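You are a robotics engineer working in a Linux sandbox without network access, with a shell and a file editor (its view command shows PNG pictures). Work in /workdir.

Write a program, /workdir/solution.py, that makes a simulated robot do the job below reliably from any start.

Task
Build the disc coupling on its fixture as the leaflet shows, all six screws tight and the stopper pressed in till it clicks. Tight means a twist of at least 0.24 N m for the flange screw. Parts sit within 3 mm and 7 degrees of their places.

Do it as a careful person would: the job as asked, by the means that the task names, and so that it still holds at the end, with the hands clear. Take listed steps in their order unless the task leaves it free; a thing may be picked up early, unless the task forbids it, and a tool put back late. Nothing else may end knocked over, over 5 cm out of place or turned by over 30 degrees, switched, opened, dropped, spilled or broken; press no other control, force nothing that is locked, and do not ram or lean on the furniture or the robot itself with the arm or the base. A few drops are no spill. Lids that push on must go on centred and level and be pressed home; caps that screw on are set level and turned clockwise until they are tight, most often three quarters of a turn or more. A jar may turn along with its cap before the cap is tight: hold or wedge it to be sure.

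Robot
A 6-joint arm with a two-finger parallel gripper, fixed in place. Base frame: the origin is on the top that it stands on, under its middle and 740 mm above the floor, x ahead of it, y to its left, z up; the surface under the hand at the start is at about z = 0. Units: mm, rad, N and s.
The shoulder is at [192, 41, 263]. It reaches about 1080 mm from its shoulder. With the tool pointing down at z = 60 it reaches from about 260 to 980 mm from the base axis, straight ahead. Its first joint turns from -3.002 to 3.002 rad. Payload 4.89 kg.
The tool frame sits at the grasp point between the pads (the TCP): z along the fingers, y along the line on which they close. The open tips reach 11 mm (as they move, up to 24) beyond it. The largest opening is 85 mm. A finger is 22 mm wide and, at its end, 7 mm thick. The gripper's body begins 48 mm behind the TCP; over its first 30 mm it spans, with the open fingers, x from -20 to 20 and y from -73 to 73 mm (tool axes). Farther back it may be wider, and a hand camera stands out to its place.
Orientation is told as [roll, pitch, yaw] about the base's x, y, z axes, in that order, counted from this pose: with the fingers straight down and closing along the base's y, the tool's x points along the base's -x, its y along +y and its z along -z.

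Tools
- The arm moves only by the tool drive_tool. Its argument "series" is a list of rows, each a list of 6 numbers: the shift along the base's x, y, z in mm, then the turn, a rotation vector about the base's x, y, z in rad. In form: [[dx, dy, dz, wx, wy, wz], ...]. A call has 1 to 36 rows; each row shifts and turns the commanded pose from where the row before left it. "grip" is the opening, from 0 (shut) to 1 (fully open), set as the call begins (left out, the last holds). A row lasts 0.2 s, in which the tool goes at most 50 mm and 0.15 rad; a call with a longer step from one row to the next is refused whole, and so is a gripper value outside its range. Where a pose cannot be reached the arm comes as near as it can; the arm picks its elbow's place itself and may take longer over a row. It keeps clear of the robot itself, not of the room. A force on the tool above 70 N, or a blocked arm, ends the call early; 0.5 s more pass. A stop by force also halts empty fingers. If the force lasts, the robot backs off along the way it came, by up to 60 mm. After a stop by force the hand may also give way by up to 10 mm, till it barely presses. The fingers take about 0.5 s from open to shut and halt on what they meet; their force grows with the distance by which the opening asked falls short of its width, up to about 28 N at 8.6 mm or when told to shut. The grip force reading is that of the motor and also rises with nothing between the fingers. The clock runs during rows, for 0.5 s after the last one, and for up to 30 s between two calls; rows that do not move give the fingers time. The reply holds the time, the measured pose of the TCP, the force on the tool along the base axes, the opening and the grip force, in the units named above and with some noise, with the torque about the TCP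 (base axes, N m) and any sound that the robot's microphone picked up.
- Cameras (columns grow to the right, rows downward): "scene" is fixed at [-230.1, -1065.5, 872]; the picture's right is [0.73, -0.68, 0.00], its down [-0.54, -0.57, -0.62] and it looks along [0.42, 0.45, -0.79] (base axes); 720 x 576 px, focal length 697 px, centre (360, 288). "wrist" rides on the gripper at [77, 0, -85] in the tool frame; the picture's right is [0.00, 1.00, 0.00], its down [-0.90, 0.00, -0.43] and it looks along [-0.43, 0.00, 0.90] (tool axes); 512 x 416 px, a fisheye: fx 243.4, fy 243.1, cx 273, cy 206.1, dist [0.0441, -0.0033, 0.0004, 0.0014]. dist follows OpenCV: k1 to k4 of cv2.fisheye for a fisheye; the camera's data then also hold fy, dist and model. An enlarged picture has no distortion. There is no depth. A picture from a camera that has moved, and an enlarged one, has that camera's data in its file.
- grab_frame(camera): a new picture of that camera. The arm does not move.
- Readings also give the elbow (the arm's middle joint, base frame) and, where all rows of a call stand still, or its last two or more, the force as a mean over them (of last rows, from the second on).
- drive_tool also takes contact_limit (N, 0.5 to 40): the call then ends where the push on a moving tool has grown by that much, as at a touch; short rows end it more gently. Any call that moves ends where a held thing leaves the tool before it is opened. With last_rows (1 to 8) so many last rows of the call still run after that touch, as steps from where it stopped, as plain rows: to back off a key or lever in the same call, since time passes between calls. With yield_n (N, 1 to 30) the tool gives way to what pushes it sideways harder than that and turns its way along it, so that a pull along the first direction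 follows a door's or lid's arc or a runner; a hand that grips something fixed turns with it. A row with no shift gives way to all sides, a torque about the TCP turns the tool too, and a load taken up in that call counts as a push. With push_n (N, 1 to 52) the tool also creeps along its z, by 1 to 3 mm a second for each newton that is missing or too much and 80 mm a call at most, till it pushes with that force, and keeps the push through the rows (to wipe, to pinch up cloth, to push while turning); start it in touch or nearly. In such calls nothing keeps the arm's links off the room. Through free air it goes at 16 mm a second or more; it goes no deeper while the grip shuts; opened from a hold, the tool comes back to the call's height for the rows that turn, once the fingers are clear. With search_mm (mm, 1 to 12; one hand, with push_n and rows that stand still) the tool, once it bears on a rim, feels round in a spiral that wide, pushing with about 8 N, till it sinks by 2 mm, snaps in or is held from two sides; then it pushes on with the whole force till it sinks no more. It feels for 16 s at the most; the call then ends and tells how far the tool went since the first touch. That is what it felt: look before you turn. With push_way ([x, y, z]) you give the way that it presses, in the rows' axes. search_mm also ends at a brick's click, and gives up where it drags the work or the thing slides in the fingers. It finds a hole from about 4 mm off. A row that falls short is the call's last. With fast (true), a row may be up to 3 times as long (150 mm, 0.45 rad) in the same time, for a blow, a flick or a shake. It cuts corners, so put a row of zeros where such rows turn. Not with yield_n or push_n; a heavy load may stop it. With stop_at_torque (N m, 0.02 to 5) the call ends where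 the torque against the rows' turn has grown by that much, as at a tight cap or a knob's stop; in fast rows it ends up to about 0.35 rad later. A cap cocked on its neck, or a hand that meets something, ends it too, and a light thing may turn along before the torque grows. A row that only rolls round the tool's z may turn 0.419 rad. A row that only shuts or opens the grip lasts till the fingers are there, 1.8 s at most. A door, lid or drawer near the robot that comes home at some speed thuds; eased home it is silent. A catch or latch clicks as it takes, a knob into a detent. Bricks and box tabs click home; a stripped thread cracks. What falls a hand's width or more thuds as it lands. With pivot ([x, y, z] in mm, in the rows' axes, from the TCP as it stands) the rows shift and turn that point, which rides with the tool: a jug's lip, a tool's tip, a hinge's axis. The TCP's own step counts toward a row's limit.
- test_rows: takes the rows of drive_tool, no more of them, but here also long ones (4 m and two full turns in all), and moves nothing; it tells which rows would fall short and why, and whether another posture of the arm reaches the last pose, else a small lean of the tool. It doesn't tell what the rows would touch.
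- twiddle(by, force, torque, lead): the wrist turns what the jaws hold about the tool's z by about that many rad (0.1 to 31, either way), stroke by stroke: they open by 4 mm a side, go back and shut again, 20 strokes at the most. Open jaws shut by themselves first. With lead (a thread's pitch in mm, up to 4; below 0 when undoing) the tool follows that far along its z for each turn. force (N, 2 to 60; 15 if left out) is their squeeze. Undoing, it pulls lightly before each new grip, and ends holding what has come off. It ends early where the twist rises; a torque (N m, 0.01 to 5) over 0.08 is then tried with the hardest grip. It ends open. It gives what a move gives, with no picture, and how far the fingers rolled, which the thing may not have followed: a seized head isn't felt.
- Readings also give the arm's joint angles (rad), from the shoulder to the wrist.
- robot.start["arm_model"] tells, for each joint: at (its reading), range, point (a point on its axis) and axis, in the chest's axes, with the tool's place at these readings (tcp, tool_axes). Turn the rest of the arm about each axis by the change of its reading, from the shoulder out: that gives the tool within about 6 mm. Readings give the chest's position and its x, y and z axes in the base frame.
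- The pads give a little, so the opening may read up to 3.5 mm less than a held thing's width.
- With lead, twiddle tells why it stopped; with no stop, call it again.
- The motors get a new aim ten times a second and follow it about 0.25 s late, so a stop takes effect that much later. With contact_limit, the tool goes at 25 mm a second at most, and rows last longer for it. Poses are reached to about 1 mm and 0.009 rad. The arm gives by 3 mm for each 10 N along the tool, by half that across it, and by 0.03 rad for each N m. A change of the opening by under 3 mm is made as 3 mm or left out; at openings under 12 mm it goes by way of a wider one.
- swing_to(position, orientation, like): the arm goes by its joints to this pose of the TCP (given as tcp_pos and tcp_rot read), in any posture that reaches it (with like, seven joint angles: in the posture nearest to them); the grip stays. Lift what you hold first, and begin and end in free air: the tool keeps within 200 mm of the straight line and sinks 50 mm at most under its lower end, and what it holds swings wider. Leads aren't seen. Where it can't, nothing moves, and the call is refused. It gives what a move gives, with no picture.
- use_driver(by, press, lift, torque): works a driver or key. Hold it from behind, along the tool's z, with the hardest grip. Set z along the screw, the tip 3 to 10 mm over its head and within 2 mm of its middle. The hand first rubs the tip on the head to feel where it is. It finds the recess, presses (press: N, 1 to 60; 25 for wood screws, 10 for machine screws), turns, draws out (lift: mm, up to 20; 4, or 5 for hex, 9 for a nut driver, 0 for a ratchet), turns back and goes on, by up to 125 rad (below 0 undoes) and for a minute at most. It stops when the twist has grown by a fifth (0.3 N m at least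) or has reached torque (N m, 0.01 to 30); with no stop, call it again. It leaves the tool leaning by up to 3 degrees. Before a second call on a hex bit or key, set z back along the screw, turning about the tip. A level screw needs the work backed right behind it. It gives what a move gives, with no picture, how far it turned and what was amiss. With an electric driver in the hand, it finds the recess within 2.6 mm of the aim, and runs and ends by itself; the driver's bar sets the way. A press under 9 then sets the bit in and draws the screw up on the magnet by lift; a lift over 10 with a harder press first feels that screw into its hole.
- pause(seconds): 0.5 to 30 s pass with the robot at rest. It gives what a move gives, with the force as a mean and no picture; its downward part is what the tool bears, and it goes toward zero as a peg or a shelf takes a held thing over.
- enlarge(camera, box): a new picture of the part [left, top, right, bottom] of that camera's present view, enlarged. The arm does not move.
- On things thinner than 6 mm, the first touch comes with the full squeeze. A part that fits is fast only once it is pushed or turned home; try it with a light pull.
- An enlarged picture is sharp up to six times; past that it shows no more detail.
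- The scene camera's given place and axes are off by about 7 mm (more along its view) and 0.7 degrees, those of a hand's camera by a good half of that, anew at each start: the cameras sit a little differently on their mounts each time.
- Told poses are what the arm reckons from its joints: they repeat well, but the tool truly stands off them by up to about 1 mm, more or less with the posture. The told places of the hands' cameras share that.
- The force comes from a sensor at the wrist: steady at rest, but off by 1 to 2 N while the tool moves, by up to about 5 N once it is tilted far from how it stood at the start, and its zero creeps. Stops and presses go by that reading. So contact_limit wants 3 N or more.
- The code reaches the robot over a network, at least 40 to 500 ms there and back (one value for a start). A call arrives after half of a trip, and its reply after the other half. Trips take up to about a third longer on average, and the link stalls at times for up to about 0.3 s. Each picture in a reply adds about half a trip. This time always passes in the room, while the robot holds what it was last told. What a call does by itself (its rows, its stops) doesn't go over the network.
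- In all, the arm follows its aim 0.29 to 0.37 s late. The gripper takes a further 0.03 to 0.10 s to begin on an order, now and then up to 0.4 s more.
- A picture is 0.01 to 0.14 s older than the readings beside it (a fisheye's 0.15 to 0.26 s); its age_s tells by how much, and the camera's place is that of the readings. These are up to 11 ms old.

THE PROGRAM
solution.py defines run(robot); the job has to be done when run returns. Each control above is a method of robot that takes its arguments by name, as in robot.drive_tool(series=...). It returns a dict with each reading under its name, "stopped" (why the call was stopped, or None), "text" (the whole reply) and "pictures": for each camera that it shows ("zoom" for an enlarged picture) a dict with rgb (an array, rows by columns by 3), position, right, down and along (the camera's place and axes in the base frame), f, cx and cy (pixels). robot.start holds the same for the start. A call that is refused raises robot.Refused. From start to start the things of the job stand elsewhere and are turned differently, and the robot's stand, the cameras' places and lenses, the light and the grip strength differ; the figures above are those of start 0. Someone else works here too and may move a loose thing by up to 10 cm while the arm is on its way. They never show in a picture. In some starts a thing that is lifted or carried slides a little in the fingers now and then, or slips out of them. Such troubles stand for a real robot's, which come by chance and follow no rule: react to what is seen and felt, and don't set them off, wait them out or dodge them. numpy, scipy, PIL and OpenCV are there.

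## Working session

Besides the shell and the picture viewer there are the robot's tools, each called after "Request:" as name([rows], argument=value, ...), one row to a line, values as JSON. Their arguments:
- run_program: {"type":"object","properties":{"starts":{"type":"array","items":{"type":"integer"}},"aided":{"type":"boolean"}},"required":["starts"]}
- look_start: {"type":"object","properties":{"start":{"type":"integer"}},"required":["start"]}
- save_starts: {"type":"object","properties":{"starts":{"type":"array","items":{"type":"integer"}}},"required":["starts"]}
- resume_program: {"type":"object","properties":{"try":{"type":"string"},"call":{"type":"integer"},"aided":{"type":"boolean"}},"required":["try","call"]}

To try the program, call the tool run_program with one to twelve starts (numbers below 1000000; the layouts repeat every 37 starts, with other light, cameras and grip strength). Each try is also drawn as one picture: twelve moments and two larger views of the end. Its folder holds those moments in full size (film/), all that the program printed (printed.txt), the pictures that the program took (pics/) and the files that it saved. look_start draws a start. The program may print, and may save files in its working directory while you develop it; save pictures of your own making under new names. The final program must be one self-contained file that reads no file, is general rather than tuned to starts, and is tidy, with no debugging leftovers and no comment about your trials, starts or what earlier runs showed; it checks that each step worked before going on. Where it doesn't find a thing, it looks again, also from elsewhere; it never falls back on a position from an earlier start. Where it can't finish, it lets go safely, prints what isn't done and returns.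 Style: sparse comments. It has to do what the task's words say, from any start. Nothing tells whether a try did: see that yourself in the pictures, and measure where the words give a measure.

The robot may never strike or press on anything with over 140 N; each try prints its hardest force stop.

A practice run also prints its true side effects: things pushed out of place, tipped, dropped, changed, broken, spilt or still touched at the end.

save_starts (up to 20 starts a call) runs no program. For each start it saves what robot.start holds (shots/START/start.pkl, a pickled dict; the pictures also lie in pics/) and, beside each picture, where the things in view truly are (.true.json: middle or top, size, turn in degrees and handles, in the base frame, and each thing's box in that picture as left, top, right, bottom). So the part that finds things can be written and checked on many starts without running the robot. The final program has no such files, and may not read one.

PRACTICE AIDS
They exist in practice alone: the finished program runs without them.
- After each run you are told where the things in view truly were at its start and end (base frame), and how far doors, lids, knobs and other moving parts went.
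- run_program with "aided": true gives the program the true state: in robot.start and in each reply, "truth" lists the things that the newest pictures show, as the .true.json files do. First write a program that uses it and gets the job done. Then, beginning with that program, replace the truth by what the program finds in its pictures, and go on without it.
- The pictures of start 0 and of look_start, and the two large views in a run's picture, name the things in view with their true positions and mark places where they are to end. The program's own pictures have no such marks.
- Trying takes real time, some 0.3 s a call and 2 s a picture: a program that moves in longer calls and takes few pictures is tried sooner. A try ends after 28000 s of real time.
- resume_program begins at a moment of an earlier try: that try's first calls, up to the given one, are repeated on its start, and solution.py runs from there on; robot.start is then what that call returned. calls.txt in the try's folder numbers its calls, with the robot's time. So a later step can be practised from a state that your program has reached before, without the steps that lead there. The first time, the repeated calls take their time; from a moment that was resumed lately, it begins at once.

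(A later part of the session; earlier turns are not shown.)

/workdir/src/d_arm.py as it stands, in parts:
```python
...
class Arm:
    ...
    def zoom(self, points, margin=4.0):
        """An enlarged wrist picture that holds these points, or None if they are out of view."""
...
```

```bash
cd /workdir; cat src/a_geom.py; sed -n 1,250p src/b_shapes.py
```

```text
from collections import namedtuple
from contextlib import suppress
from functools import cached_property, lru_cache
from itertools import product

import cv2
import numpy as np
from scipy import ndimage
from scipy.spatial.transform import Rotation

UP = np.array([0.0, 0.0, 1.0])
TAU = 2 * np.pi
UNSEEN, MAT, GREY, DARK, WARM, BLUE, RED = range(7)


# ---------------------------------------------------------------- geometry

def unit(v):
    v = np.asarray(v, float)
    return v / np.maximum(np.linalg.norm(v, axis=-1, keepdims=True), 1e-12)


def norm(v):
    return float(np.linalg.norm(v))


def wrap(a, period=TAU):
    return (a + period / 2) % period - period / 2


def heading(a):
    return np.array([np.cos(a), np.sin(a), 0.0])


def azimuth(v):
    return float(np.arctan2(v[1], v[0]))


def angle(a, b):
    return float(np.arccos(np.clip(unit(a) @ unit(b), -1, 1)))


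def turn(w):
    return cv2.Rodrigues(np.asarray(w, float).reshape(3, 1))[0]


def turn_of(R):
    return Rotation.from_matrix(R).as_rotvec()


def swing(a, b):
    """The shortest rotation that takes direction a to direction b."""
    axis = np.cross(a, b)
    if norm(axis) < 1e-9:
        axis = np.cross(a, [0.6, 0.8, 0.0])
    return turn(unit(axis) * angle(a, b))


def frame(t, R=None):
    T = np.eye(4)
    T[:3, 3] = t
    if R is not None:
        T[:3, :3] = R
    return T


def flat(x, y, z=0.0, yaw=0.0):
    return frame([x, y, z], turn(UP * yaw))


def inv(T):
    return frame(-T[:3, :3].T @ T[:3, 3], T[:3, :3].T)


def carry(T, P):
    return np.asarray(P, float) @ T[:3, :3].T + T[:3, 3]


def shifted(T, d):
    return frame(T[:3, 3] + d, T[:3, :3])


def nudged(T, d):
    return frame(T[:3, 3] + d[:3], turn(d[3:]) @ T[:3, :3])


def gap(A, B):
    """The shift and turn from pose A to pose B."""
    return np.r_[B[:3, 3] - A[:3, 3], turn_of(B[:3, :3] @ A[:3, :3].T)]


def yaw_of(T):
    return azimuth(T[:3, 0])


def tilt_of(T):
    return angle(T[:3, 2], UP)


# ---------------------------------------------------------------- shapes

def ring(r, z, n=16):
    return np.array([r * heading(k * TAU / n) + z * UP for k in range(n)])


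def circle(r, c=(0.0, 0.0)):
    return lambda x, y: np.hypot(x - c[0], y - c[1]) - r


def rectangle(hx, hy, c=(0.0, 0.0)):
    def dist(x, y):
        a, b = np.abs(x - c[0]) - hx, np.abs(y - c[1]) - hy
        return np.hypot(np.maximum(a, 0), np.maximum(b, 0)) + np.minimum(np.maximum(a, b), 0)
    return dist


def pierced(outer, holes):
    return lambda x, y: np.maximum(outer(x, y), -np.min([h(x, y) for h in holes], axis=0))


def box_corners(lo, hi):
    return np.stack(np.meshgrid(*zip(lo, hi)), -1).reshape(-1, 3)


def silhouette(centres, r, eye, step):
    """The outline of the hull of some balls: points, their directions and their weights."""
    along = unit(centres.mean(0) - eye)
    out = ring(1, 0, 48) @ swing(UP, along).T
    a, b = out @ (centres - eye).T, (centres - eye) @ along
    spread = np.arctan2(a, b) + np.arcsin(np.minimum(r / np.hypot(a, b), 1))
    widest = spread.max(1, keepdims=True)
    P = centres[spread.argmax(1)] + r * (out * np.cos(widest) - along * np.sin(widest))
    sides = np.roll(P, -1, 0) - P
    ends = np.cumsum(np.linalg.norm(sides, axis=1))
    s = np.arange(step / 2, ends[-1], step)
    k = np.searchsorted(ends, s)
    return (P + sides)[k] - unit(sides[k]) * (ends[k] - s)[:, None], unit(sides[k]), np.ones(len(s))


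class Shape:
    """Prisms for contact and hiding, and the edges that show in a picture."""

    def __init__(self, step=1.5):
        self.step = step
        self.prisms, self.walls, self.cushions = [], [], []
        self.edges = np.zeros((0, 11))

    def mark(self, points, colour):
        self.marks, self.colour = points, colour

    def prism(self, outline, z0, z1, half, c=(0.0, 0.0)):
        lo = np.array([c[0] - half[0], c[1] - half[1], z0])
        hi = np.array([c[0] + half[0], c[1] + half[1], z1])
        self.prisms.append((outline, lo, hi))

    def rod(self, r, z0, z1, c=(0.0, 0.0), bore=0.0):
        outline = pierced(circle(r, c), [circle(bore, c)]) if bore else circle(r, c)
        self.prism(outline, z0, z1, (r, r), c)

    def edge(self, P, side, face, fillet=0.0, weight=1.0):
        """Points where two faces meet; a fillet below 0 marks a border of colour."""
        P = np.atleast_2d(P)
        columns = [P] + [np.broadcast_to(v, P.shape) for v in (side, face)]
        self.edges = np.vstack([self.edges, np.column_stack(columns + [[fillet] * len(P), [weight] * len(P)])])

    def line(self, a, b, side, face, fillet=0.0, weight=1.0):
        n = max(3, int(norm(np.subtract(a, b)) / self.step))
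        self.edge(np.linspace(a, b, 2 * n + 1)[1::2], side, face, fillet, weight)

    def rim(self, r, z, c=(0.0, 0.0), face=1, fillet=0.0, weight=1.0, arc=(0.0, TAU)):
        """A round edge; r below 0 is the rim of a hole."""
        n = max(4, int((arc[1] - arc[0]) * max(abs(r) / self.step, 5)))
        a = np.linspace(*arc, 2 * n + 1)[1::2]
        out = np.column_stack([np.cos(a), np.sin(a), 0 * a])
        self.edge(out * abs(r) + [c[0], c[1], z], out * np.sign(r), face * UP, fillet, weight)

    def wall(self, r, z0, z1, c=(0.0, 0.0)):
        self.walls.append((r, np.linspace(z0, z1, max(3, int((z1 - z0) / self.step))), c))

    def block(self, hx, hy, z0, z1, fillet=0.0, c=(0.0, 0.0)):
        self.prism(rectangle(hx, hy, c), z0, z1, (hx, hy), c)
        for k in range(4):
            out, along = heading(k * TAU / 4), heading((k + 1) * TAU / 4)
            mid = out * [hx, hy, 0] + [c[0], c[1], 0]
            half = along * [hx, hy, 0]
            short = half - along * (fillet + 0.5)
            self.line(mid - short + UP * z1, mid + short + UP * z1, out, UP, fillet)
            self.line(mid - short + UP * z0, mid + short + UP * z0, out, -UP, fillet, 1.0 if z0 else 0.3)
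            self.line(mid + half + UP * (z0 + fillet), mid + half + UP * (z1 - fillet), out, along, fillet)

    def cushion(self, half, r, z):
        """A box round the z axis with all its edges rounded."""
        for k in range(3):
            h = np.array(half) - 0.45 * r * (np.arange(3) != k)
            self.prism(rectangle(*h[:2]), z - h[2], z + h[2], h[:2])
        self.cushions.append((box_corners(r - np.array(half), np.array(half) - r) + UP * z, r))

    def close(self):
        self.lo = np.min([p[1] for p in self.prisms], axis=0)
        self.hi = np.max([p[2] for p in self.prisms], axis=0)
        self.middle, self.radius = (self.lo + self.hi) / 2, norm(self.hi - self.lo) / 2
        return self

    def distance(self, P):
        best = np.full(P.shape[:-1], np.inf)
        for outline, lo, hi in self.prisms:
            a = outline(P[..., 0], P[..., 1])
            b = np.maximum(lo[2] - P[..., 2], P[..., 2] - hi[2])
            d = np.hypot(np.maximum(a, 0), np.maximum(b, 0)) + np.minimum(np.maximum(a, b), 0)
            best = np.minimum(best, d)
        return best

    def hides(self, P, eye, grow):
        hidden = np.zeros(len(P), bool)
        ray = eye - P
        ray[np.abs(ray) < 1e-9] = 1e-9
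        for outline, lo, hi in self.prisms:
            a, b = (lo - grow - P) / ray, (hi + grow - P) / ray
            t0 = np.maximum(np.minimum(a, b).max(1), 0)
            t1 = np.minimum(np.maximum(a, b).min(1), 1)
            k = np.flatnonzero((t1 > t0) & ~hidden)
            if len(k):
                t = t0[k, None] + (t1 - t0)[k, None] * np.linspace(0, 1, 14)
                Q = P[k, None] + t[..., None] * ray[k, None]
                hidden[k] = (outline(Q[..., 0], Q[..., 1]) < grow).any(1)
        return hidden

    def outline(self, eye):
        """Edge points, their directions and their weights as seen from eye."""
        P, side, face = self.edges[:, :3], self.edges[:, 3:6], self.edges[:, 6:9]
        fillet, weight = self.edges[:, 9], self.edges[:, 10]
        to_eye = unit(eye - P)
        s, f = (side * to_eye).sum(1), (face * to_eye).sum(1)
        crease = (s > 0) & (f > 0)
        bulge = np.where(crease[:, None], unit(side + face),
                         unit(side * np.abs(f)[:, None] + face * np.abs(s)[:, None]))
        inset = np.maximum(fillet, 0)[:, None] * (bulge - side - face)
        weight = np.where(fillet < 0, weight * (f > 0.15),
                          weight * np.where(crease, 0.35, 1.0) * (np.maximum(s, f) > 0.03))
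        P, way, weight = [P], [np.cross(side, face)], [weight]
        for r, zs, c in self.walls:
            d = eye[:2] - c
            for sign in (-1, 1):
                a = azimuth(d) + sign * np.arccos(min(r / max(norm(d), 1e-6), 1))
                P.append(heading(a) * r + [c[0], c[1], 0] + zs[:, None] * UP)
                way.append(np.tile(UP, (len(zs), 1)))
                weight.append(np.full(len(zs), min(1.0, max(0.0, 3 * (norm(d) - 2 * r) / norm(eye)))))
        P, way, weight = np.vstack(P), np.vstack(way), np.concatenate(weight)
        seen = weight > 0
        seen[seen] = ~self.hides(P[seen] + 0.8 * unit(eye - P[seen]), eye, -0.3)
        P[:len(inset)] += inset
        found = [(P[seen], way[seen], weight[seen])] + [silhouette(*c, eye, self.step) for c in self.cushions]
        return [np.concatenate(part) for part in zip(*found)]


# ---------------------------------------------------------------- the kit

BOLT_CIRCLE = 35.0
SHANK = 27.3
HEAD_TOP = 8.0
KEY_GRIP = 98.6


def bolt(k):
    """Place of hole k of six; the even ones are in line with the fixture's pin."""
    return BOLT_CIRCLE * heading(k * TAU / 6)


def hub_shape(flange, tapped):
    """Notches at the even places, holes at the odd ones."""
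    s, holes = Shape(1.5), []
    s.mark(ring(23, flange), GREY if tapped else BLUE)
    for k in range(3):
        a = k * TAU / 3
        out, across, c = heading(a), heading(a + TAU / 4), bolt(2 * k + 1)[:2]
        s.rim(-6.55, flange, c, fillet=0.3)
        if tapped:
            s.rim(-4.5, flange - 3.8, c, fillet=0.3, weight=0.5)
        else:
            s.rim(-6.6, 0, c, face=-1, weight=0.3)
        for z, face, weight in ((flange, 1, 1.0), (0, -1, 0.3)):
            s.rim(46, z, (0, 0), face, 0.5, weight, (a + 0.3, a + TAU / 3 - 0.3))
            s.rim(-10.05, z, out[:2] * 37, face, 0.5, weight, (a + TAU / 4, a + 3 * TAU / 4))
            for side in (-across, across):
                s.line(out * 37.5 + side * 10.1 + UP * z, out * 41.5 + side * 10.2 + UP * z,
                       -side, face * UP, 0.5, weight)
        holes += [circle(6.5, c), circle(10, out[:2] * 37), circle(10.3, out[:2] * 43)]
    s.prism(pierced(circle(46), holes), 0, flange, (46, 46))
    s.rod(18, flange, 32, bore=11)
    s.rim(18.05, 32, fillet=1.3)
    s.rim(-11, 32, fillet=1.3)
    s.wall(18.05, flange + 1, 30.5)
    return s.close()


def disc_shape():
    """Brass nuts at the even places, plain holes at the odd ones."""
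    s, holes, half = Shape(1.5), [circle(20.9)], 41.4
    s.mark(np.vstack([ring(7.6, 12.2) + bolt(k) for k in (0, 2, 4)]), WARM)
    for k in range(6):
        a = k * TAU / 6
        out, across, c = heading(a + TAU / 12), heading(a + TAU / 3), bolt(k)[:2]
        for z, face in ((12, 1), (8.5, -1)):
            s.line(out * half - across * 17 + UP * z, out * half + across * 17 + UP * z, out, face * UP, 0.3)
            s.rim(11.75, z, heading(a)[:2] * 34.2, face, 0.3, arc=(a - 0.5, a + 0.5))
            if k % 2:
                s.rim(-6.55, z, c, face, 0.3)
        if k % 2:
            holes.append(circle(6.5, c))
        else:
            s.rim(8.95, 12.2, c, fillet=-1)
            s.rim(-6.4, 12.2, c, fillet=0.3)
            s.rod(9, 0, 12, c)
            s.wall(9, 1, 7.5, c)
    s.rim(-20.9, 12, fillet=0.3)
    s.rim(-20.9, 8.5, face=-1, fillet=0.3)

    def hexagon(x, y):
        across_flats = np.maximum(np.abs(y), np.abs(x) * 0.866 + np.abs(y) * 0.5)
        return np.maximum(across_flats - half, np.hypot(x, y) - 46)
    s.prism(pierced(hexagon, holes), 8.5, 12, (46, 46))
    return s.close()


def bush_shape():
    s = Shape(0.8)
    s.mark(ring(7.8, 13), GREY)
    s.rod(9.5, 3, 13)
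    s.rod(6.15, 0, 16, bore=4)
    s.wall(9.53, 3.5, 12.5)
    for face, shoulder, end in ((1, 13, 16), (-1, 3, 0)):
        s.rim(9.53, shoulder, face=face, fillet=0.4)
        s.rim(6.15, end, face=face, fillet=0.8, weight=0.7)
        s.rim(-4.0, end, face=face, fillet=0.5)
    return s.close()


def stopper_shape():
    s = Shape(0.8)
    s.mark(np.vstack([ring(r, z) for r in (2, 5, 8) for z in (0, 18)]), WARM)
    s.rod(13, 8, 18)
    s.rod(9.9, 0, 8)
    s.rim(13, 18, fillet=1.5)
    s.rim(13, 8, face=-1, fillet=0.4)
    s.rim(9.9, 0, face=-1, fillet=1.5)
    s.wall(13, 8.5, 16)
    s.wall(9.9, 2, 8)
    return s.close()


def screw_shape():
    """The origin is under the flange, z towards the head."""
    s = Shape(0.8)
    s.mark(np.vstack([ring(6.5, 4), ring(3.8, -8), ring(3.8, -22), ring(5.2, HEAD_TOP)]), DARK)
    s.rod(6.5, 1.5, HEAD_TOP)
    s.rod(9, 0, 1.5)
    s.rod(3.8, 1.3 - SHANK, 0)
    s.rod(2.7, -SHANK, 0)
    s.rim(6.47, HEAD_TOP, fillet=0.5, weight=0.7)
    s.rim(-3.3, HEAD_TOP, weight=0.3)
    s.rim(9.0, 1.5, fillet=0.3, weight=0.7)
    s.rim(9.0, 0, face=-1, fillet=0.3)
    s.rim(2.7, -SHANK, face=-1, fillet=0.3, weight=2.0)
    s.wall(6.47, 2, HEAD_TOP - 1)
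    s.wall(3.7, 2 - SHANK, -0.5)
    return s.close()


def fixture_shape():
    """The origin is under the mandrel, x towards the brass pin."""
    s = Shape(2.0)
    s.mark(ring(6.5, 34.2) + [38, 0, 0], WARM)
    s.block(51.9, 65.8, 0, 9, 1.0)
    s.rod(25, 9, 20)
    s.rim(24.95, 20, fillet=0.3)
    s.wall(24.95, 10, 19)
    for r, top, c in ((10.0, 47, (0.0, 0.0)), (9.3, 34, (38.0, 0.0))):
        s.rod(r, 9, top - 4, c)
        s.rod(r - 3, 9, top, c)
        s.wall(r, 21, top - 6, c)
        s.rim(r, top, c, fillet=8.0, weight=0.3)
    for c in ((41, 55), (41, -55), (-41, 55), (-41, -55)):
        s.rod(6, 9, 14, c)
        s.rim(5.3, 14, c, fillet=-1, weight=0.3)
    return s.close()


RACK_HOLES = [np.array([x, y, 23.3]) for x in (-24.0, 24.0) for y in (-48.0, 0.0, 48.0)]
HOLDER_HOLE = np.array([0.0, 0.0, 41.5])
KEY_REST = 5.0


def rack_shape():
    s = Shape(2.0)
    s.mark(ring(35, RACK_HOLES[0][2]), WARM)
    s.block(44, 68, 0, RACK_HOLES[0][2], 0.3)
    for hole in RACK_HOLES:
        s.rim(-4.15, hole[2], hole[:2], fillet=0.3)
    return s.close()


def holder_shape():
    s = Shape(2.0)
    s.mark(ring(24, HOLDER_HOLE[2]), GREY)
    s.block(30, 30, 0, HOLDER_HOLE[2], 0.3)
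    s.rim(-4.25, HOLDER_HOLE[2], fillet=0.3)
    return s.close()


def key_shape():
    """The origin is at the tip, x along the handle."""
    s = Shape(1.5)
    s.mark(ring(1, KEY_GRIP) * [33, 3, 1], RED)
    s.cushion((36.05, 7.9, 9.9), 5.15, KEY_GRIP)
    s.rod(2.95, 0, KEY_GRIP - 9)
    s.rod(5.0, 76.5, KEY_GRIP - 9)
    s.wall(2.95, 1, 75)
    s.rim(4.5, 76.5, face=-1, weight=0.5)
    corners = ring(3.4, 0, 6)
    for a, b in zip(corners, np.roll(corners, 1, 0)):
        s.line(a, b, unit(a + b), -UP, weight=3.0)
    return s.close()


SHAPES = {'thick hub': hub_shape(14, True), 'thin hub': hub_shape(8, False), 'disc': disc_shape(),
          'bush': bush_shape(), 'stopper': stopper_shape(), 'screw': screw_shape(),
          'fixture': fixture_shape(), 'rack': rack_shape(), 'holder': holder_shape(), 'key': key_shape()}
WIDE = ('thick hub', 'disc', 'thin hub')


class Thing:
    def __init__(self, kind, T, shape=None):
        self.kind, self.T, self.shape = kind, T, shape or SHAPES[kind]

    @property
    def middle(self):
        return carry(self.T, self.shape.middle)

    @property
    def corners(self):
        return carry(self.T, box_corners(self.shape.lo, self.shape.hi))

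    def distance(self, P):
        return self.shape.distance(carry(inv(self.T), P))


# ---------------------------------------------------------------- the hand

MOUNT = frame([76.9, -0.1, -84.8], turn([-0.34895, -0.34957, 1.54337]))
PAD_END = 3.5


def tip_reach(width):
    """How far the finger tips stand beyond the TCP."""
    return PAD_END + np.interp(width, [0, 10, 21, 32, 42, 53, 64, 75, 85.1],
                               [20.4, 20.75, 20.6, 19.85, 18.7, 16.85, 14.4, 11.2, 7.5])


def finger_boxes(width, knuckle=22):
    """Boxes in the tool's frame, each with the room that it is to keep round it."""
    tip, half = tip_reach(width), width / 2
    boxes = [([-11, half, tip - 14], [11, half + 6.6, tip], 0.8),
             ([-11, half, tip - 37.5], [11, half + 6.6, tip - 14], 1.5),
             ([-8, half + 6, tip - 45], [8, half + 13.5, tip - 9], 1.5),
             ([-19.5, half, tip - 62], [19.5, half + 20, tip - 36], 3.0),
             ([-19.5, max(half - knuckle, 0), -85], [19.5, 45 + 0.66 * half, tip - 55], 5.0)]
    mirrored = [([lo[0], -hi[1], lo[2]], [hi[0], -lo[1], hi[2]], room) for lo, hi, room in boxes]
    return boxes + mirrored + [([-20, -45, -95], [20, 45, -48], 5.0)]


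@lru_cache(64)
def hand_shape(width):
    s = Shape()
    for lo, hi, _ in finger_boxes(width, 0)[:-1]:
        half, c = np.subtract(hi, lo)[:2] / 2, np.add(hi, lo)[:2] / 2
        s.prism(rectangle(*half, c), lo[2], hi[2], half, c)
    return s.close()


@lru_cache(64)
def hand_cloud(width):
    """Points on the hand and its cameras, and the room that each is to keep."""
    points, rooms = [np.arange(-205, -85, 20.0)[:, None] * UP], [np.full(6, 52.0)]
    cameras = [([36, -16, -125], [100, 16, -78], 7.0), ([-62, -16, -128], [-36, 16, -74], 7.0)]
    for lo, hi, room in finger_boxes(width) + cameras:
        lines = [np.linspace(a, b, 2 + int((b - a) / (2.2 + 2.2 * room))) for a, b in zip(lo, hi)]
        P = np.stack(np.meshgrid(*lines), -1).reshape(-1, 3)
        points.append(P[(np.isclose(P, lo) | np.isclose(P, hi)).any(1)])
        rooms.append(np.full(len(points[-1]), room))
    return np.vstack(points), np.concatenate(rooms)


def pad_shape(width):
    """The borders of the pads' pale sides."""
    s, end, out = Shape(1.0), tip_reach(width) - PAD_END, np.array([1.0, 0.0, 0.0])
    for side in (-1, 1):
        inner, outer = side * (width / 2 + 1.6), side * (width / 2 + 6.6)
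        for y in (inner, outer):
            s.line([11, y, end - 31], [11, y, end - 2], [0, 1, 0], out, -1)
        for z, weight in ((end - 34.1, 3.0), (end, 0.5)):
            s.line([11, inner + side, z], [11, outer - side, z], UP, out, -1, weight)
    s.prism(rectangle(1, 1), end - 34, end, (1, width / 2 + 7))
    return s.close()
```

```bash
cd /workdir/dev; python -c "
from PIL import Image; import glob,collections
print(collections.Counter(Image.open(f).size for f in glob.glob('../runs/029_start170/pics/*zoom.png')).most_common(6))"; cat t41.py; cat sq.py; cat rec.py | head -60
```

```text
[((512, 512), 167)]
"""redo take_stock for recorded surveys, compare with the truth, store the result"""
from sq import *
for run in sys.argv[1:]:
    t0=time.time();S,V,th,grid,odds,room=setup(run);s=int(run.split(':')[1]);V=V[:42]
    TR=[(NAMES[t['name']],np.array(t['centre'])) for t in truth(s) if t['name'] in NAMES and 'centre' in t]
    known=[th[0]];out=[]
    for kind,count in KIT.items():
        F=find(kind,V,grid,known,count,odds);known+=[t for _,t in F]
        if len(F)<count: out.append('MISSING '+kind)
        for sc,t in F:
            c=[norm(t.middle-p) for k,p in TR if k==kind];e=min(c) if c else 0
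            old=min([norm(t.middle-o.middle) for o in th if o.kind==kind],default=99)
            if sc<0.7 or e>3.5 or kind=='rack' or old>3: out.append('%s %.2f e%.1f old%.1f'%(kind,sc,e,old))
    print(run,out,'%.0fs'%(time.time()-t0),flush=True)
    pickle.dump([(t.kind,t.T) for t in known],open(rdir(run)+'/redo.pkl','wb'))
"""replay of a survey's search from its recorded pictures"""
from rec import *
def survey_views(run):
    R=rec(run);P=[r for r in R if r['what']=='pic'];S=[r for r in R if r['what']=='state'][-1]
    m=S['mount']
    return S,[view(run,r['n'],m) for r in P if 'scan' in r['who']]
def setup(run):
    S,V=survey_views(run);th=things(S['things']);fx=th[0];grid=Grid(fx.T,2.5);coarse=Grid(fx.T,5.)
    room=Room(coarse,heights_seen(V[:42],coarse),[fx])
    away=np.linalg.norm(grid.points-fx.T[:3,3],axis=2);odds=(np.clip(1.55-away/600,0,1)*(away<600)*(room.leaflet.distance(grid.points)>5)).astype(np.float32)
    return S,V,th,grid,odds,room
from lib import *
from functools import lru_cache
def rdir(run): return '/workdir/runs/'+(run if 'start' in run else '%03d_start%s'%(int(run.split(':')[0]),run.split(':')[1]))
@lru_cache(None)
def rec(run): return pickle.load(open(rdir(run)+'/rec.pkl','rb'))
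def told_of(run): return nudged(MOUNT,np.array([-1.77,0,3.48,0,0,0])) if run in ('28:133','028_start133') else MOUNT
def view(run,n,mount=None):
    P=[r for r in rec(run) if r['what']=='pic'];k=[r['n'] for r in P].index(n);e=P[k]
    f=sorted(glob.glob(rdir(run)+'/pics/*_zoom.json'),key=lambda f:int(f.split('/')[-1][:-10]))[k]
    p=json.load(open(f));p['rgb']=cv2.imread(f[:-4]+'png')[...,::-1]
    v=View(p,e['mount'] if mount is None else mount,e['width'],told_of(run));v.truth=e.get('truth');v.n=n;return v
def fits(run,n=None,who=None,kind=None): return [r for r in rec(run) if r['what']=='fit' and n in (None,r['n']) and who in (None,r['who']) and kind in (None,r['kind'])]
def things(k): return [Thing(*t) for t in k]
def label(im,s):
    cv2.putText(im,s,(3,14),0,0.5,(0,0,0),3);cv2.putText(im,s,(3,14),0,0.5,(255,255,255),1);return im
def sheet(ims,out,cols=3,h=420):
    ims=[cv2.resize(i,(int(i.shape[1]*h/i.shape[0]),h),interpolation=cv2.INTER_AREA) for i in ims];rows=[np.hstack(ims[i:i+cols]) for i in range(0,len(ims),cols)];w=max(r.shape[1] for r in rows)
    cv2.imwrite('/workdir/v/'+out+'.png',np.vstack([np.pad(r,((0,0),(0,w-r.shape[1]),(0,0))) for r in rows]))
if __name__=='__main__':
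    ims=[];run=None;h=420;cols=3
    for a in sys.argv[1:]:
        if ':' in a: run=a;continue
        if a[0]=='h': h=int(a[1:]);continue
        if a[0]=='c': cols=int(a[1:]);continue
        n=int(a.rstrip('r'));v=view(run,n);im=overlay(v,model('bush'),frame([0,0,5000]),gain=1.2);s=''
        for f in ([] if a[-1]=='r' else fits(run,n)[-1:]):
            overlay(v,model(f['kind']),f['T'],things(f['others']),im=im,col=(0,255,0) if f['kind']=='key' else (0,0,255));s='%s %.2f'%(f['who'],f['score'])
        ims.append(label(im,'%s #%d %s'%(run,n,s)))
    sheet(ims,'o',cols,h)
```

```bash
cd /workdir/dev; cat ../runs/029_start143/printed.txt | tail -14; python lg.py 29:143 -g 'stopper' | tail -70 | cut -c1-200
```

```text
fitting a stopper: the stopper slipped from the fingers
drop stopper [ 33.  18. 102.]
fitting a stopper: the stopper slipped from the fingers
fitting a stopper: the hand cannot get at the stopper
fitting a stopper: the hand cannot get at the stopper
fitting a stopper: the hand cannot get at the stopper
fitting a stopper: the hand cannot get at the stopper
fitting a stopper: the hand cannot get at the stopper
fitting a stopper: the hand cannot get at the stopper
fitting a stopper: the hand cannot get at the stopper
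GAVE UP stopper fitting a stopper failed
Not done: fitting a stopper failed
Not done: 1 x stopper not fitted
calls 880, robot 1357 s, real 2724 s
62 found stopper 0.97 [115 -649.8 0.3] y0.0 err[0 -0.8 0.3] tilt0
79 (take_stock) stopper 0.93 [0.27 0.03 -0.02] [0 0.001 0] err[0.2 -0.7 0.2] tilt0
200 (take_stock) stopper 0.97 [0.3 0.53 -0.01] [-0.001 0.001 0] err[0.3 -0.2 0.2] tilt0
217 (take_stock) stopper 0.92 [0.09 0.7 -0.01] [0 0 0] err[0 -0.1 0.3] tilt0
234 (take_stock) stopper 0.97 [-0.07 0.47 -0.01] [-0.001 0.001 0] err[-0.1 -0.3 0.2] tilt0
251 (take_stock) stopper 0.93 [0.2 0.35 -0.01] [-0.001 0.001 0] err[0.2 -0.4 0.2] tilt0
262 (take_stock) stopper 0.96 [0.1 0.38 -0.01] [-0.001 0.001 0] err[0.1 -0.4 0.2] tilt0
498 (take_stock) stopper 0.75 [0.14 0.86 0] [0 0 0] err[0.1 0.1 0.3] tilt0
505 (take_stock) stopper 0.82 [0.06 0.83 -0.01] [0 0 0] err[0 0.1 0.2] tilt0
522 (take_stock) stopper 0.88 [0.4 1.06 -0.01] [0 0.001 0] err[0.4 0.3 0.2] tilt0
529 (take_stock) stopper 0.96 [0.1 0.6 0.06] [-0.001 0.001 0] err[0.1 -0.1 0.3] tilt0
623 (take_stock) stopper 0.97 [0.41 0.56 -0.01] [0 0 0] err[0.4 -0.2 0.2] tilt0
657 (take_stock) stopper 0.96 [0.21 0.54 -0.02] [-0.001 0.001 0] err[0.2 -0.2 0.2] tilt0
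803 > persist  fitting a stopper 9
803 > fetch stopper [24]
803 > take <stopper [115 -649.8 0.3] y0.0> <grip lean0 w26/42 c0>
805 (fit_part) stopper 0.88 [0.03 -0.16 0.08] [0 0 0] err[0 -0.9 0.3] tilt0
810 (check_hold) stopper 0.73 [0.02 -0.03 -0.09] [0.009 -0.009 0] err[0.2 -1.1 -0.1] tilt0
811 DROP stopper at [115 -650 74.6] y-0.0 z[-0.009 -0.009 1] local [96 49 75]
813 < insert !! the stopper slipped from the fingers
820 found stopper 0.93 [116.2 -649.8 0] y0.0 err[1.2 0.2 0] tilt0
820 > fetch stopper [24]
820 > take <stopper [116.2 -649.8 0] y0.0> <grip lean0 w26/42 c0>
822 (fit_part) stopper 0.89 [-0.9 -0.63 0.09] [0 0 0] err[0.3 -0.4 0.1] tilt0
827 (check_hold) stopper 0.79 [0.04 -0.12 -0.02] [0.007 -0.003 0] err[-0.4 -0.4 0.5] tilt0
828 DROP stopper at [178.1 -618.4 101.9] y9.2 z[-0.001 0 1] local [33 18 102]
830 < insert !! the stopper slipped from the fingers
837 found stopper 0.86 [244 -816 18] y-180.0 z[0 0 -1] err[1 -1 0] tilt180
837 > fetch stopper [24]
837 > set_aside <stopper [244 -816 18] y-180.0 z[0 0 -1]> [24]
837 > drag <stopper [244 -816 18] y-180.0 z[0 0 -1]>
837 < fetch !! the hand cannot get at the stopper
844 (take_stock) stopper 0.98 [-0.41 0.26 -0.01] [-0.001 0 0] err[0.6 -0.7 0] tilt180
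844 > fetch stopper [24]
844 > set_aside <stopper [244 -816 18] y-180.0 z[0 0 -1]> [24]
844 > drag <stopper [244 -816 18] y-180.0 z[0 0 -1]>
844 < fetch !! the hand cannot get at the stopper
851 (take_stock) stopper 0.98 [-0.31 0.32 -0.01] [-0.001 0 0] err[0.7 -0.7 0] tilt180
851 > fetch stopper [24]
851 > set_aside <stopper [244 -816 18] y-180.0 z[0 0 -1]> [24]
851 > drag <stopper [244 -816 18] y-180.0 z[0 0 -1]>
851 < fetch !! the hand cannot get at the stopper
858 (take_stock) stopper 0.98 [-0.37 0.34 -0.01] [-0.001 -0.001 0] err[0.7 -0.6 0] tilt180
858 > fetch stopper [24]
858 > set_aside <stopper [244 -816 18] y-180.0 z[0 0 -1]> [24]
858 > drag <stopper [244 -816 18] y-180.0 z[0 0 -1]>
858 < fetch !! the hand cannot get at the stopper
865 (take_stock) stopper 0.98 [-0.31 0.37 -0.01] [-0.001 0 0] err[0.7 -0.6 0] tilt180
865 > fetch stopper [24]
865 > set_aside <stopper [244 -816 18] y-180.0 z[0 0 -1]> [24]
865 > drag <stopper [244 -816 18] y-180.0 z[0 0 -1]>
865 < fetch !! the hand cannot get at the stopper
872 (take_stock) stopper 0.98 [-0.42 0.56 -0.01] [-0.001 -0.001 0] err[0.6 -0.4 0] tilt180
872 > fetch stopper [24]
872 > set_aside <stopper [244 -816 18] y-180.0 z[0 0 -1]> [24]
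872 > drag <stopper [244 -816 18] y-180.0 z[0 0 -1]>
872 < fetch !! the hand cannot get at the stopper
879 (take_stock) stopper 0.98 [-0.35 0.57 -0.01] [-0.001 -0.001 0] err[0.7 -0.4 0] tilt180
879 > fetch stopper [24]
879 > set_aside <stopper [244 -816 18] y-180.0 z[0 0 -1]> [24]
879 > drag <stopper [244 -816 18] y-180.0 z[0 0 -1]>
879 < fetch !! the hand cannot get at the stopper
879 < persist !! fitting a stopper failed
879GAVE UP stopper fitting a stopper failed
```

```bash
cd /workdir/dev; cat st.py; cat mc.py; cat mock.py | head -120
```

```text
"""room from a recorded state"""
from rec import *
def load_state(run,n,who=None):
    R=rec(run);S=[r for r in R if r['what']=='state' and r['n']<=n and who in (None,r['who'])][-1]
    H=[r for r in R if r['what']=='heights'][-1]['H'].astype(float);S0=[r for r in R if r['what']=='state' and len(r['things'])>5][0]
    th=things(S0['things']);room=Room(Grid(th[0].T,5.),H,th)
    th[:]=things(S['things']);room.update();return S,room,th
def grips_why(room,t,k=8,skip=()):
    G=[(room.grip_cost(t,g,skip)[0],g) for g in grips(t,True)]
    print(t.kind,pp(inv(room.things[0].T)@t.T),'r%.0f'%norm((t.middle-FIRST_AXIS)[:2]),'n',len(G),'reach',sum(why(room,g.tool,(),())!='reach' for _,g in G))
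    for c,g in sorted([x for x in G if why(room,x[1].tool,(),())!='reach'],key=lambda x:x[0])[:k]: print('     %.0f lean %.0f w%.0f/%.0f'%(c,np.degrees(lean_of(g.tool)),g.width,g.opening),why(room,g.tool,(g.width,g.opening),(t,*skip)))
def layout(st):
    D=[d for d in sorted(glob.glob('/workdir/runs/*/rec.pkl')) if int(d.split('start')[1].split('/')[0])%37==st and d.split('/')[3][:3]>='021' and 'heights' in [r['what'] for r in pickle.load(open(d,'rb'))]]
    import os
    if D:
        RR=pickle.load(open(D[-1],'rb'));H=[r for r in RR if r['what']=='heights'][-1]['H'].astype(float);kn=[r for r in RR if r['what']=='state' and len(r['things'])>5][0]['things']
        if st in(20,25) and os.path.exists(D[-1][:-7]+'redo.pkl'): kn=pickle.load(open(D[-1][:-7]+'redo.pkl','rb'))
    elif os.path.exists('/workdir/runs/018_start%d/found2.pkl'%st): m,kn,H=pickle.load(open('/workdir/runs/018_start%d/found2.pkl'%st,'rb'))
    else: return None
    return kn,H
def room_of(st):
    l=layout(st)
    if l: th=things(l[0]);return Room(Grid(th[0].T,5.),l[1],th)
def topview(room,c,half=90,px=3.3,tools=()):
    n=int(2*half*px);F=room.things[0].T;c=carry(inv(F),c);i,j=np.mgrid[:n,:n];L=np.dstack([c[0]+j/px-half,c[1]+half-i/px,0*i]);im=np.full((n,n,3),(90,130,90),np.uint8)
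    for z in (2,7,12,22,33,60):
        P=carry(F,L+UP*z)
        for t in room.things+[room.leaflet]:
            if t.distance(carry(F,c)[None])[0]<2*half:
                im[t.distance(P)<0]=np.array({'rack':(40,120,190),'screw':(20,20,20),'key':(0,0,200),'thin hub':(170,60,20)}.get(t.kind,(150,150,150)))*(0.8+z/120)
    for T,w in tools:
        for z,col in ((22,(255,255,0)),(3,(255,0,255))):
            m=(Thing('h',T,hand_shape(w)).distance(carry(F,L+UP*z))<0).astype(np.uint8);im[m>cv2.erode(m,np.ones((3,3)))]=col
    return im
"""random drops of small parts, planner only: mc.py first last"""
import sys,io,contextlib
A=sys.argv[1:];sys.argv=sys.argv[:1]
exec(open('mock.py').read())
LAY=[k for k in range(37) if layout(k) and len(layout(k)[0])==20]
def scenario(seed):
    rng=np.random.default_rng(seed);st=LAY[seed%len(LAY)];kn,H=layout(st)
    R=Mock(pickle.load(open('/workdir/shots/%d/start.pkl'%st,'rb')));j=MJ(R);j.given=[Thing(*k) for k in kn];j.H=H
    with contextlib.redirect_stdout(io.StringIO()): j.survey()
    fx=j.things[0];j.key_yaw=yaw_of(j.one('key').T)
    stage=rng.choice(5,p=[.22,.27,.19,.25,.07]);kind=['bush','screw','bush','screw','stopper'][stage]
    def put(k,T): t=j.loose(k)[0];t.T=T;j.built.append(t);return t
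    thick=put('thick hub',fx.T@flat(0,0,20));base,slots,rest=thick,any_way(bolt(1)+UP*11),0
    if stage>0:
        for k in (1,3,5): put('bush',thick.T@frame(bolt(k)+UP*11))
        disc=put('disc',thick.T@flat(0,0,15.5));base,slots,rest=disc,any_way(bolt(1)+UP*12,(12,14.5,17)),16.2
    if stage>1:
        for k in (1,3,5): put('screw',disc.T@frame(bolt(k)+UP*12))
        slots,rest=any_way(bolt(0)+UP*9),0
    if stage>2:
        for k in (0,2,4): put('bush',disc.T@frame(bolt(k)+UP*9))
        thin=put('thin hub',disc.T@flat(0,0,22,TAU/6));base,slots,rest=thin,any_way(bolt(1)+UP*8,(12,14.5,17)),12.2
    if stage>3:
        for k in (1,3,5): put('screw',thin.T@frame(bolt(k)+UP*8))
        slots,rest=any_way(UP*24),0
    parts=j.loose(kind);t=parts[rng.integers(len(parts))]
    if stage>1:
        for o in parts:
            if o is not t: j.things.remove(o)
    else:
        for o in parts:
            if o is not t: o.kind='stopper' if False else o.kind;o.spare=True
    others=[o for o in j.things if o is not t]+[j.room.leaflet]
    for _ in range(200):
        G=rest_poses(kind,np.zeros(3),[]);g=G[0] if kind=='screw' or rng.random()<.5 else G[rng.integers(1,len(G))];T0=g[rng.integers(len(g))]
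        P=carry(T0,t.shape.edges[:,:3]);P=np.vstack([P,carry(T0,body_cloud(kind))*[.5,.5,1]]);u=rng.random()*(rng.random()<.7);p=(t.middle*(1-u)+fx.middle*u)*[1,1,0]
        def free(p): return min(o.distance(P+p).min() for o in others if norm(o.middle-p)<o.shape.radius+45 or o is others[-1])>0.2 and j.room.unknown((p+UP*5)[None])[0]>16
        if not free(p): continue
        w=heading(rng.uniform(0,7));far=rng.exponential(110);hit=False
        for s in range(int(far)):
            if not free(p+w): hit=True;break
            p=p+w
        if not hit and rng.random()<.75: continue
        if hit: q=p-w*rng.exponential(3);p=q if free(q) else p
        L=carry(inv(fx.T),p)
        if L[0]<330 and abs(L[1])<480: break
    t.T=shifted(T0,p);j.room.update();j.mine=t
    return st,stage,j,t,base,slots,rest
_loose=MJ.loose
def fetch(s,kind,targets):
    for o in s.things:
        if getattr(o,'spare',0): o.kind2=o.kind
    f=s.loose;s.loose=lambda *k:[o for o in _loose(s,*k) if not(len(k)==1 and getattr(o,'spare',0))]
    try: return Job.fetch(s,kind,targets)
    finally: del s.loose
MJ.fetch=fetch
def _la(s,p,views=()):
    s.n_la=getattr(s,'n_la',0)+1
    if s.n_la>3: raise Trouble('stuck')
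MJ.look_about=_la
if __name__=='__main__' and A:
  for seed in (range(int(A[0]),int(A[1])) if len(A)==2 and A[0]!='l' else map(int,A[1:])):
    st,stage,j,t,base,slots,rest=scenario(seed);T0=t.T.copy();t0=time.time();o=io.StringIO();near=min((x for x in j.things+[j.room.leaflet] if x is not t),key=lambda x:x.distance(t.middle[None])[0])
    with contextlib.redirect_stdout(o):
        try: j.fit(t.kind,base,slots,rest);r='ok'
        except Trouble as e: r='FAIL'
        except Exception: r='CRASH'+traceback.format_exc()
    o=o.getvalue()
    if A[0]=='l': print(o)
    print(r,seed,'lay',st,'stage',stage,t.kind,'tilt%.0f'%np.degrees(tilt_of(T0)),'r%.0f'%norm((T0[:3,3]-FIRST_AXIS)[:2]),carry(inv(j.things[0].T),T0[:3,3])[:2].round(),near.kind,'takes',o.count('take '),'key',o.count('take key'),'drags',o.count('DRAG'),'%.0fs'%(time.time()-t0),flush=True)
from st import *
import lib,traceback
class Mock:
    Refused=KeyError
    def __init__(s,st):
        s.start=st;s.T=tool(st);s.w=85.1;s.t=0;s.job=None;s.pend=0
    def reply(s,stopped=None):
        f=solve_arm(s.T);q=f[0] if f else np.zeros(6)
        return dict(tcp_pos=s.T[:3,3],tcp_rot=Rotation.from_matrix(s.T[:3,:3]@DOWN).as_euler('xyz'),width=s.w,contact_force=[0,0,0],torque=[0,0,0],text='heard: snap',stopped=stopped,**{'joint angles':list(q)})
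    def drive_tool(s,series,grip=None,**k):
        for r in series:
            r=np.array(r);pure=norm(r[:3])==0 and abs(abs(unit(r[3:])@s.T[:3,2])-1)<1e-3
            assert norm(r[:3])<=50 and norm(r[3:])<=(0.419 if pure else 0.15),r
            s.T=nudged(s.T,r)
            if not reachable(s.T): print('   UNREACH',pp(s.T),sys._getframe(2).f_code.co_name,sys._getframe(3).f_code.co_name)
        s.t+=0.2*len(series)+0.8
        if grip is not None: s.w=grip*85.1 if grip else s.pend
        return s.reply()
class MJ(Job):
    def survey(s):
        s.things+=s.given;s.built.append(s.things[0]);s.room=Room(Grid(s.things[0].T,5.),s.H,s.things);s.leave_start()
    def look(s,t): pass
    def look_about(s,p,views=()):
        for t in s.loose(*KIT):
            if norm(t.middle-p)<1:
                print('   ',t.kind,pp(inv(s.things[0].T)@t.T),'r',norm((t.middle-FIRST_AXIS)[:2]),'spots',len(s.room.free_spots(t,3)))
                for c,g in sorted([(s.room.grip_cost(t,g)[0],g) for g in grips(t,True) if why(s.room,g.tool,(),())!='reach'],key=lambda x:x[0])[:7]: print('     %.0f lean %.0f w%.0f'%(c,np.degrees(lean_of(g.tool)),g.width),why(s.room,g.tool,(g.width,g.opening),(t,)))
        raise Trouble('look_about')
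    def refit(s,t,l,T=None): return (t.T if T is None else T),0.9
    def check_hold(s): return True
    def take(s,t,g):
        s.arm.robot.pend=g.width-.6;print('  take %s r%.0f tilt%.0f lean%.0f w%.0f c%.0f'%(t.kind,norm((t.middle-FIRST_AXIS)[:2]),np.degrees(tilt_of(t.T)),np.degrees(lean_of(g.tool)),g.width,s.room.grip_cost(t,g)[0]),end='');Job.take(s,t,g)
    def let_go(s,*a):
        print(' -> z%.0f lean%.0f'%((s.arm.T@s.hold)[2,3],np.degrees(lean_of(s.arm.T))));Job.let_go(s,*a)
    def stroke(s,screw,base,seat):
        if not(s.fetch_key() and s.sight_screw(screw,base,seat)): return False
        screw.T[2,3]-=4.2;return True
    def drag(s,t):
        f=None if t.kind not in LYING or s.room.can_grip(t,s.loose('key',*ENTRY)*(s.moved.count(t)<2)) else s.room.dragging(t)
        if f:
            way=unit(f[1]);ax=unit(t.T[:3,2]*[1,1,0]);print('  DRAG',t.kind,pp(inv(s.things[0].T)@t.T),'along %.2f lean %.2f'%(way@ax,lean_of(f[0])));s.go(shifted(f[0],UP*36),0)
            if t.kind=='screw': p=carry(t.T,UP*-33);t.T=frame(p+ax*(way@ax)*18)@flat(0,0,0,np.cross(ax,way)[2]*12/34)@frame(-p)@t.T
            else: t.T=shifted(t.T,way*18)
        return f is not None
    def press(s,*a): s.arm.robot.pend=0;return Job.press(s,*a)
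for a in sys.argv[1:]:
    st,seed=(list(map(int,a.split(':')))+[0])[:2];t0=time.time()
    kn,H=layout(st)
    R=Mock(pickle.load(open('/workdir/shots/%d/start.pkl'%st,'rb')));j=MJ(R);j.given=[Thing(*k) for k in kn];j.H=H
    if seed:
        rng=np.random.default_rng(seed);g=Grid(j.given[0].T,5.)
        for t in j.given: H[g.footprint(t,25)]=0
        for t in j.given[4:]:
            if t.middle[2]>20 or 1.4<tilt_of(t.T): continue
            for _ in range(50):
                T=frame(t.middle+heading(rng.uniform(0,7))*rng.uniform(0,100))@flat(0,0,0,rng.uniform(0,7))@frame(-t.middle)@t.T;n=Thing(t.kind,T);P=carry(T,t.shape.edges[:,:3])
                if all(o.distance(P).min()>8 and o.distance(n.middle[None])[0]>5 and norm(o.middle-n.middle)>40 for o in j.given if o is not t) and carry(inv(j.given[0].T),P)[:,0].min()>-195 and carry(inv(j.given[0].T),P)[:,1].min()>-310 and norm((n.middle-FIRST_AXIS)[:2])<1060: t.T=T;break
    print('START',a)
    try: j.build();j.stand_clear();print('DONE',a,'robot %.0f s cpu %.0f'%(R.t,time.time()-t0))
    except Trouble as e: print('TROUBLE',a,e)
    except Exception: traceback.print_exc(file=sys.stdout)
```

```bash
cd /workdir/dev; for s in 155 145; do echo == $s; python lg.py 29:$s -g 'stopper' | grep -v 'take_stock' | tail -32 | cut -c1-160; done
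```

```text
== 155
934 (hunted) stopper 0.32 [1.29 -0.33 -4.64] [-0.028 0.105 -0.033] err[324.2 156.8 24.3] tilt180
934 (hunted) stopper 0.33 [-0.11 -1.95 0.68] [-0.005 0.008 0.035] err[251.4 164.1 26] tilt180
934 (hunted) stopper 0.32 [-1.01 0.57 1.57] [-0.021 0.038 0.023] err[250.7 166.3 30.3] tilt180
934 (hunted) stopper 0.33 [-0.26 -1.75 -3.31] [-0.019 0.029 0.083] err[251.2 164.3 26.4] tilt180
934 (hunted) stopper 0.32 [-1.26 0.15 5.24] [-0.009 0.021 0.063] err[250.2 166.2 28.3] tilt180
934 (hunted) stopper 0.33 [-0.12 -1.95 1.41] [-0.006 0.008 0.027] err[251.4 164.1 26] tilt180
934 (hunted) stopper 0.24 [2.36 -1.71 5.7] [-0.066 0.063 0.05] err[275 233.2 35.1] tilt180
934 (hunted) stopper 0.20 [1.85 -1.11 5.15] [-0.017 -0.055 0.184] err[274.3 236.7 30.3] tilt180
934 (hunted) stopper 0.21 [2.15 -0.49 4.07] [-0.022 -0.058 0.189] err[274.7 235.8 31.5] tilt180
934 (hunted) stopper 0.20 [1.96 -1 5.16] [-0.015 -0.049 0.152] err[274.5 236.2 31.3] tilt180
934 (hunted) stopper 0.24 [2.16 -1.44 6.45] [-0.056 0.046 0.072] err[274.9 233.4 35] tilt180
934 (hunted) stopper 0.31 [-0.65 0.12 -1.04] [-0.02 0.023 -0.04] err[230.9 163 30.4] tilt180
934 (hunted) stopper 0.31 [-0.62 0.13 -0.14] [-0.014 0.024 0.024] err[230.9 163.1 30.4] tilt180
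934 (hunted) stopper 0.30 [-0.61 0.1 -1.94] [-0.013 0.022 0.022] err[230.9 163.1 30.8] tilt180
934 (hunted) stopper 0.30 [-0.53 0.05 -1.7] [-0.013 0.023 0.021] err[230.9 163.1 31.2] tilt180
934 (hunted) stopper 0.29 [-0.45 -0.47 2.22] [0 0.001 0.01] err[231.3 162 27.8] tilt180
934 (hunted) stopper 0.31 [0.82 -1.16 2.39] [-0.056 0.106 0.08] err[226.7 201.3 34.6] tilt180
934 (hunted) stopper 0.32 [0.32 -1.55 0.3] [-0.051 0.111 0.114] err[227.1 201 35.9] tilt180
934 (hunted) stopper 0.30 [-0.19 0 0.08] [-0.081 0.141 0.067] err[225.8 202.3 33.6] tilt180
934 (hunted) stopper 0.29 [-1.47 1.75 0.15] [-0.084 0.122 -0.057] err[224.8 203.7 32.6] tilt180
934 (hunted) stopper 0.33 [1.31 -1.47 2.44] [-0.052 0.102 0.089] err[227 201.1 35.6] tilt180
934 (hunted) stopper 0.30 [-0.08 0.06 -3.16] [0.031 -0.043 -0.001] err[301.9 206.6 24.8] tilt180
934 (hunted) stopper 0.30 [-0.02 -0.02 -3.01] [0.032 -0.047 0.002] err[302 206.5 24.8] tilt180
934 (hunted) stopper 0.25 [2.17 1.09 -6.63] [0.058 -0.051 -0.048] err[302.9 204.8 27.1] tilt180
934 (hunted) stopper 0.29 [2.25 -0.98 -3.2] [0.012 -0.078 0.092] err[302.2 199.6 34.6] tilt180
934 (hunted) stopper 0.29 [1.46 -1.77 -1.92] [0.025 -0.071 0.053] err[302.2 199.6 34.6] tilt180
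934 > fetch stopper [24]
934 > set_aside <stopper [707.5 -404 23.8] y-133.6 z[0.701 -0.713 0.008]> [24]
934 > drag <stopper [707.5 -404 23.8] y-133.6 z[0.701 -0.713 0.008]>
934 < fetch !! the hand cannot get at the stopper
934 < persist !! fitting a stopper failed
934GAVE UP stopper fitting a stopper failed
== 145
973 (hunted) stopper 0.50 [-1.85 0.89 -1.91] [0.041 0.028 -0.042] err[29.4 -56.2 -66.4] tilt0
973 (hunted) stopper 0.44 [-1.19 0.3 -2.43] [0.007 -0.003 -0.027] err[30 -56.8 -66.5] tilt0
973 (hunted) stopper 0.43 [-1.55 0 -1.93] [-0.033 -0.041 -0.023] err[30.1 -56.7 -68.1] tilt0
973 (hunted) stopper 0.46 [-1.39 -0.62 -3.2] [-0.021 -0.036 -0.031] err[30.1 -56.3 -64.4] tilt0
973 (hunted) stopper 0.43 [-1.59 -0.05 -1.93] [-0.043 -0.049 -0.017] err[30.1 -56.7 -67.8] tilt0
973 (hunted) stopper 0.00 [-0.84 0.31 -0.38] [0.049 0.011 -0.045] err[39.1 -5.9 -75.8] tilt0
973 (hunted) stopper 0.83 [1.54 -1.17 -0.24] [-0.027 -0.019 0.014] err[-30.6 36.5 -51.6] tilt0
973 (hunted) stopper 0.89 [1.95 -0.35 -0.12] [-0.045 -0.028 0.053] err[-30.2 36.5 -52.8] tilt0
973 (hunted) stopper 0.81 [1.74 -0.74 -0.64] [-0.036 -0.027 0.06] err[-30.9 36 -49.9] tilt0
973 (hunted) stopper 0.88 [1.98 -0.48 -0.31] [-0.03 -0.016 0.071] err[-30.2 36.3 -51.6] tilt0
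973 (hunted) stopper 0.89 [1.99 -0.34 -0.25] [-0.016 -0.002 0.114] err[-30.1 36.5 -52.9] tilt0
973 (hunted) stopper 0.00 [0 0 0] [0 0 0] err[39.6 -30.9 -66.7] tilt0
973 (hunted) stopper 0.00 [0.73 0.76 0.29] [-0.019 -0.039 -0.036] err[41.8 -31.3 -71.6] tilt0
973 (hunted) stopper 0.00 [-0.07 0.6 0.38] [-0.039 -0.036 -0.003] err[42.8 -31.8 -71.4] tilt0
973 (hunted) stopper 0.00 [1 0.7 0.4] [0.001 -0.027 -0.046] err[41.9 -31.4 -72.6] tilt0
973 (hunted) stopper 0.00 [0 0 0] [0 0 0] err[39.8 -30.5 -68.7] tilt0
973 > fetch stopper [24]
973 > take <stopper [501.7 -205.8 83.7] y6.8 z[0.022 0.018 1]> <grip lean0 w26/42 c0>
975 (fit_part) stopper 0.89 [-0.12 -0.07 0.39] [0.011 -0.015 0] err[-0.4 0.2 1.1] tilt0
975 (hunted) stopper 0.93 [-0.13 -0.05 -0.02] [-0.028 0.03 0] err[-0.5 0.1 9.9] tilt0
975 (hunted) stopper 0.92 [-0.13 -0.05 0.95] [0.03 -0.028 0] err[-0.5 0.1 9.9] tilt0
975 (hunted) stopper 0.93 [-0.13 -0.05 0.45] [-0.007 -0.038 -0.001] err[-0.5 0.1 9.9] tilt0
975 (hunted) stopper 0.92 [-0.13 -0.05 0.11] [-0.038 0.005 -0.001] err[-0.5 0.1 9.9] tilt0
975 (hunted) stopper 0.93 [-0.13 -0.05 0.39] [-0.03 -0.028 -0.002] err[-0.5 0.1 9.9] tilt0
980 (check_hold) stopper 0.67 [-0.31 -0.22 -0.32] [-0.005 0.004 0] err[-0.6 0.2 0.6] tilt0
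982 (check_hold) stopper 0.69 [0 0.01 -0.05] [-0.001 0.002 0] err[-0.5 0.2 0] tilt1
988 > confirm <stopper [501.9 -205.4 83.7] y0.2 z[-0.001 -0.001 1]> <thin hub [502 -205.3 57.8] y45.2 z[0 -0.001 1]> [502 -205.3 83.7] y0.2 z[0 -0.001 1]
990 (refit) stopper 0.91 [-0.31 -0.37 0.4] [-0.001 0.002 0] err[-0.5 -0.3 1.1] tilt0
990 < persist <stopper [501.8 -204.9 83.7] y0.1 z[0 -0.001 1]>
990 > persist  pressing the stopper in 3
990 > press <stopper [501.8 -204.9 83.7] y0.1 z[0 -0.001 1]> [501.84 -204.9 81.8]
995 (refit) stopper 0.91 [0.11 -0.47 1.39] [0.007 0.005 0] err[0 0.6 1.2] tilt0
```

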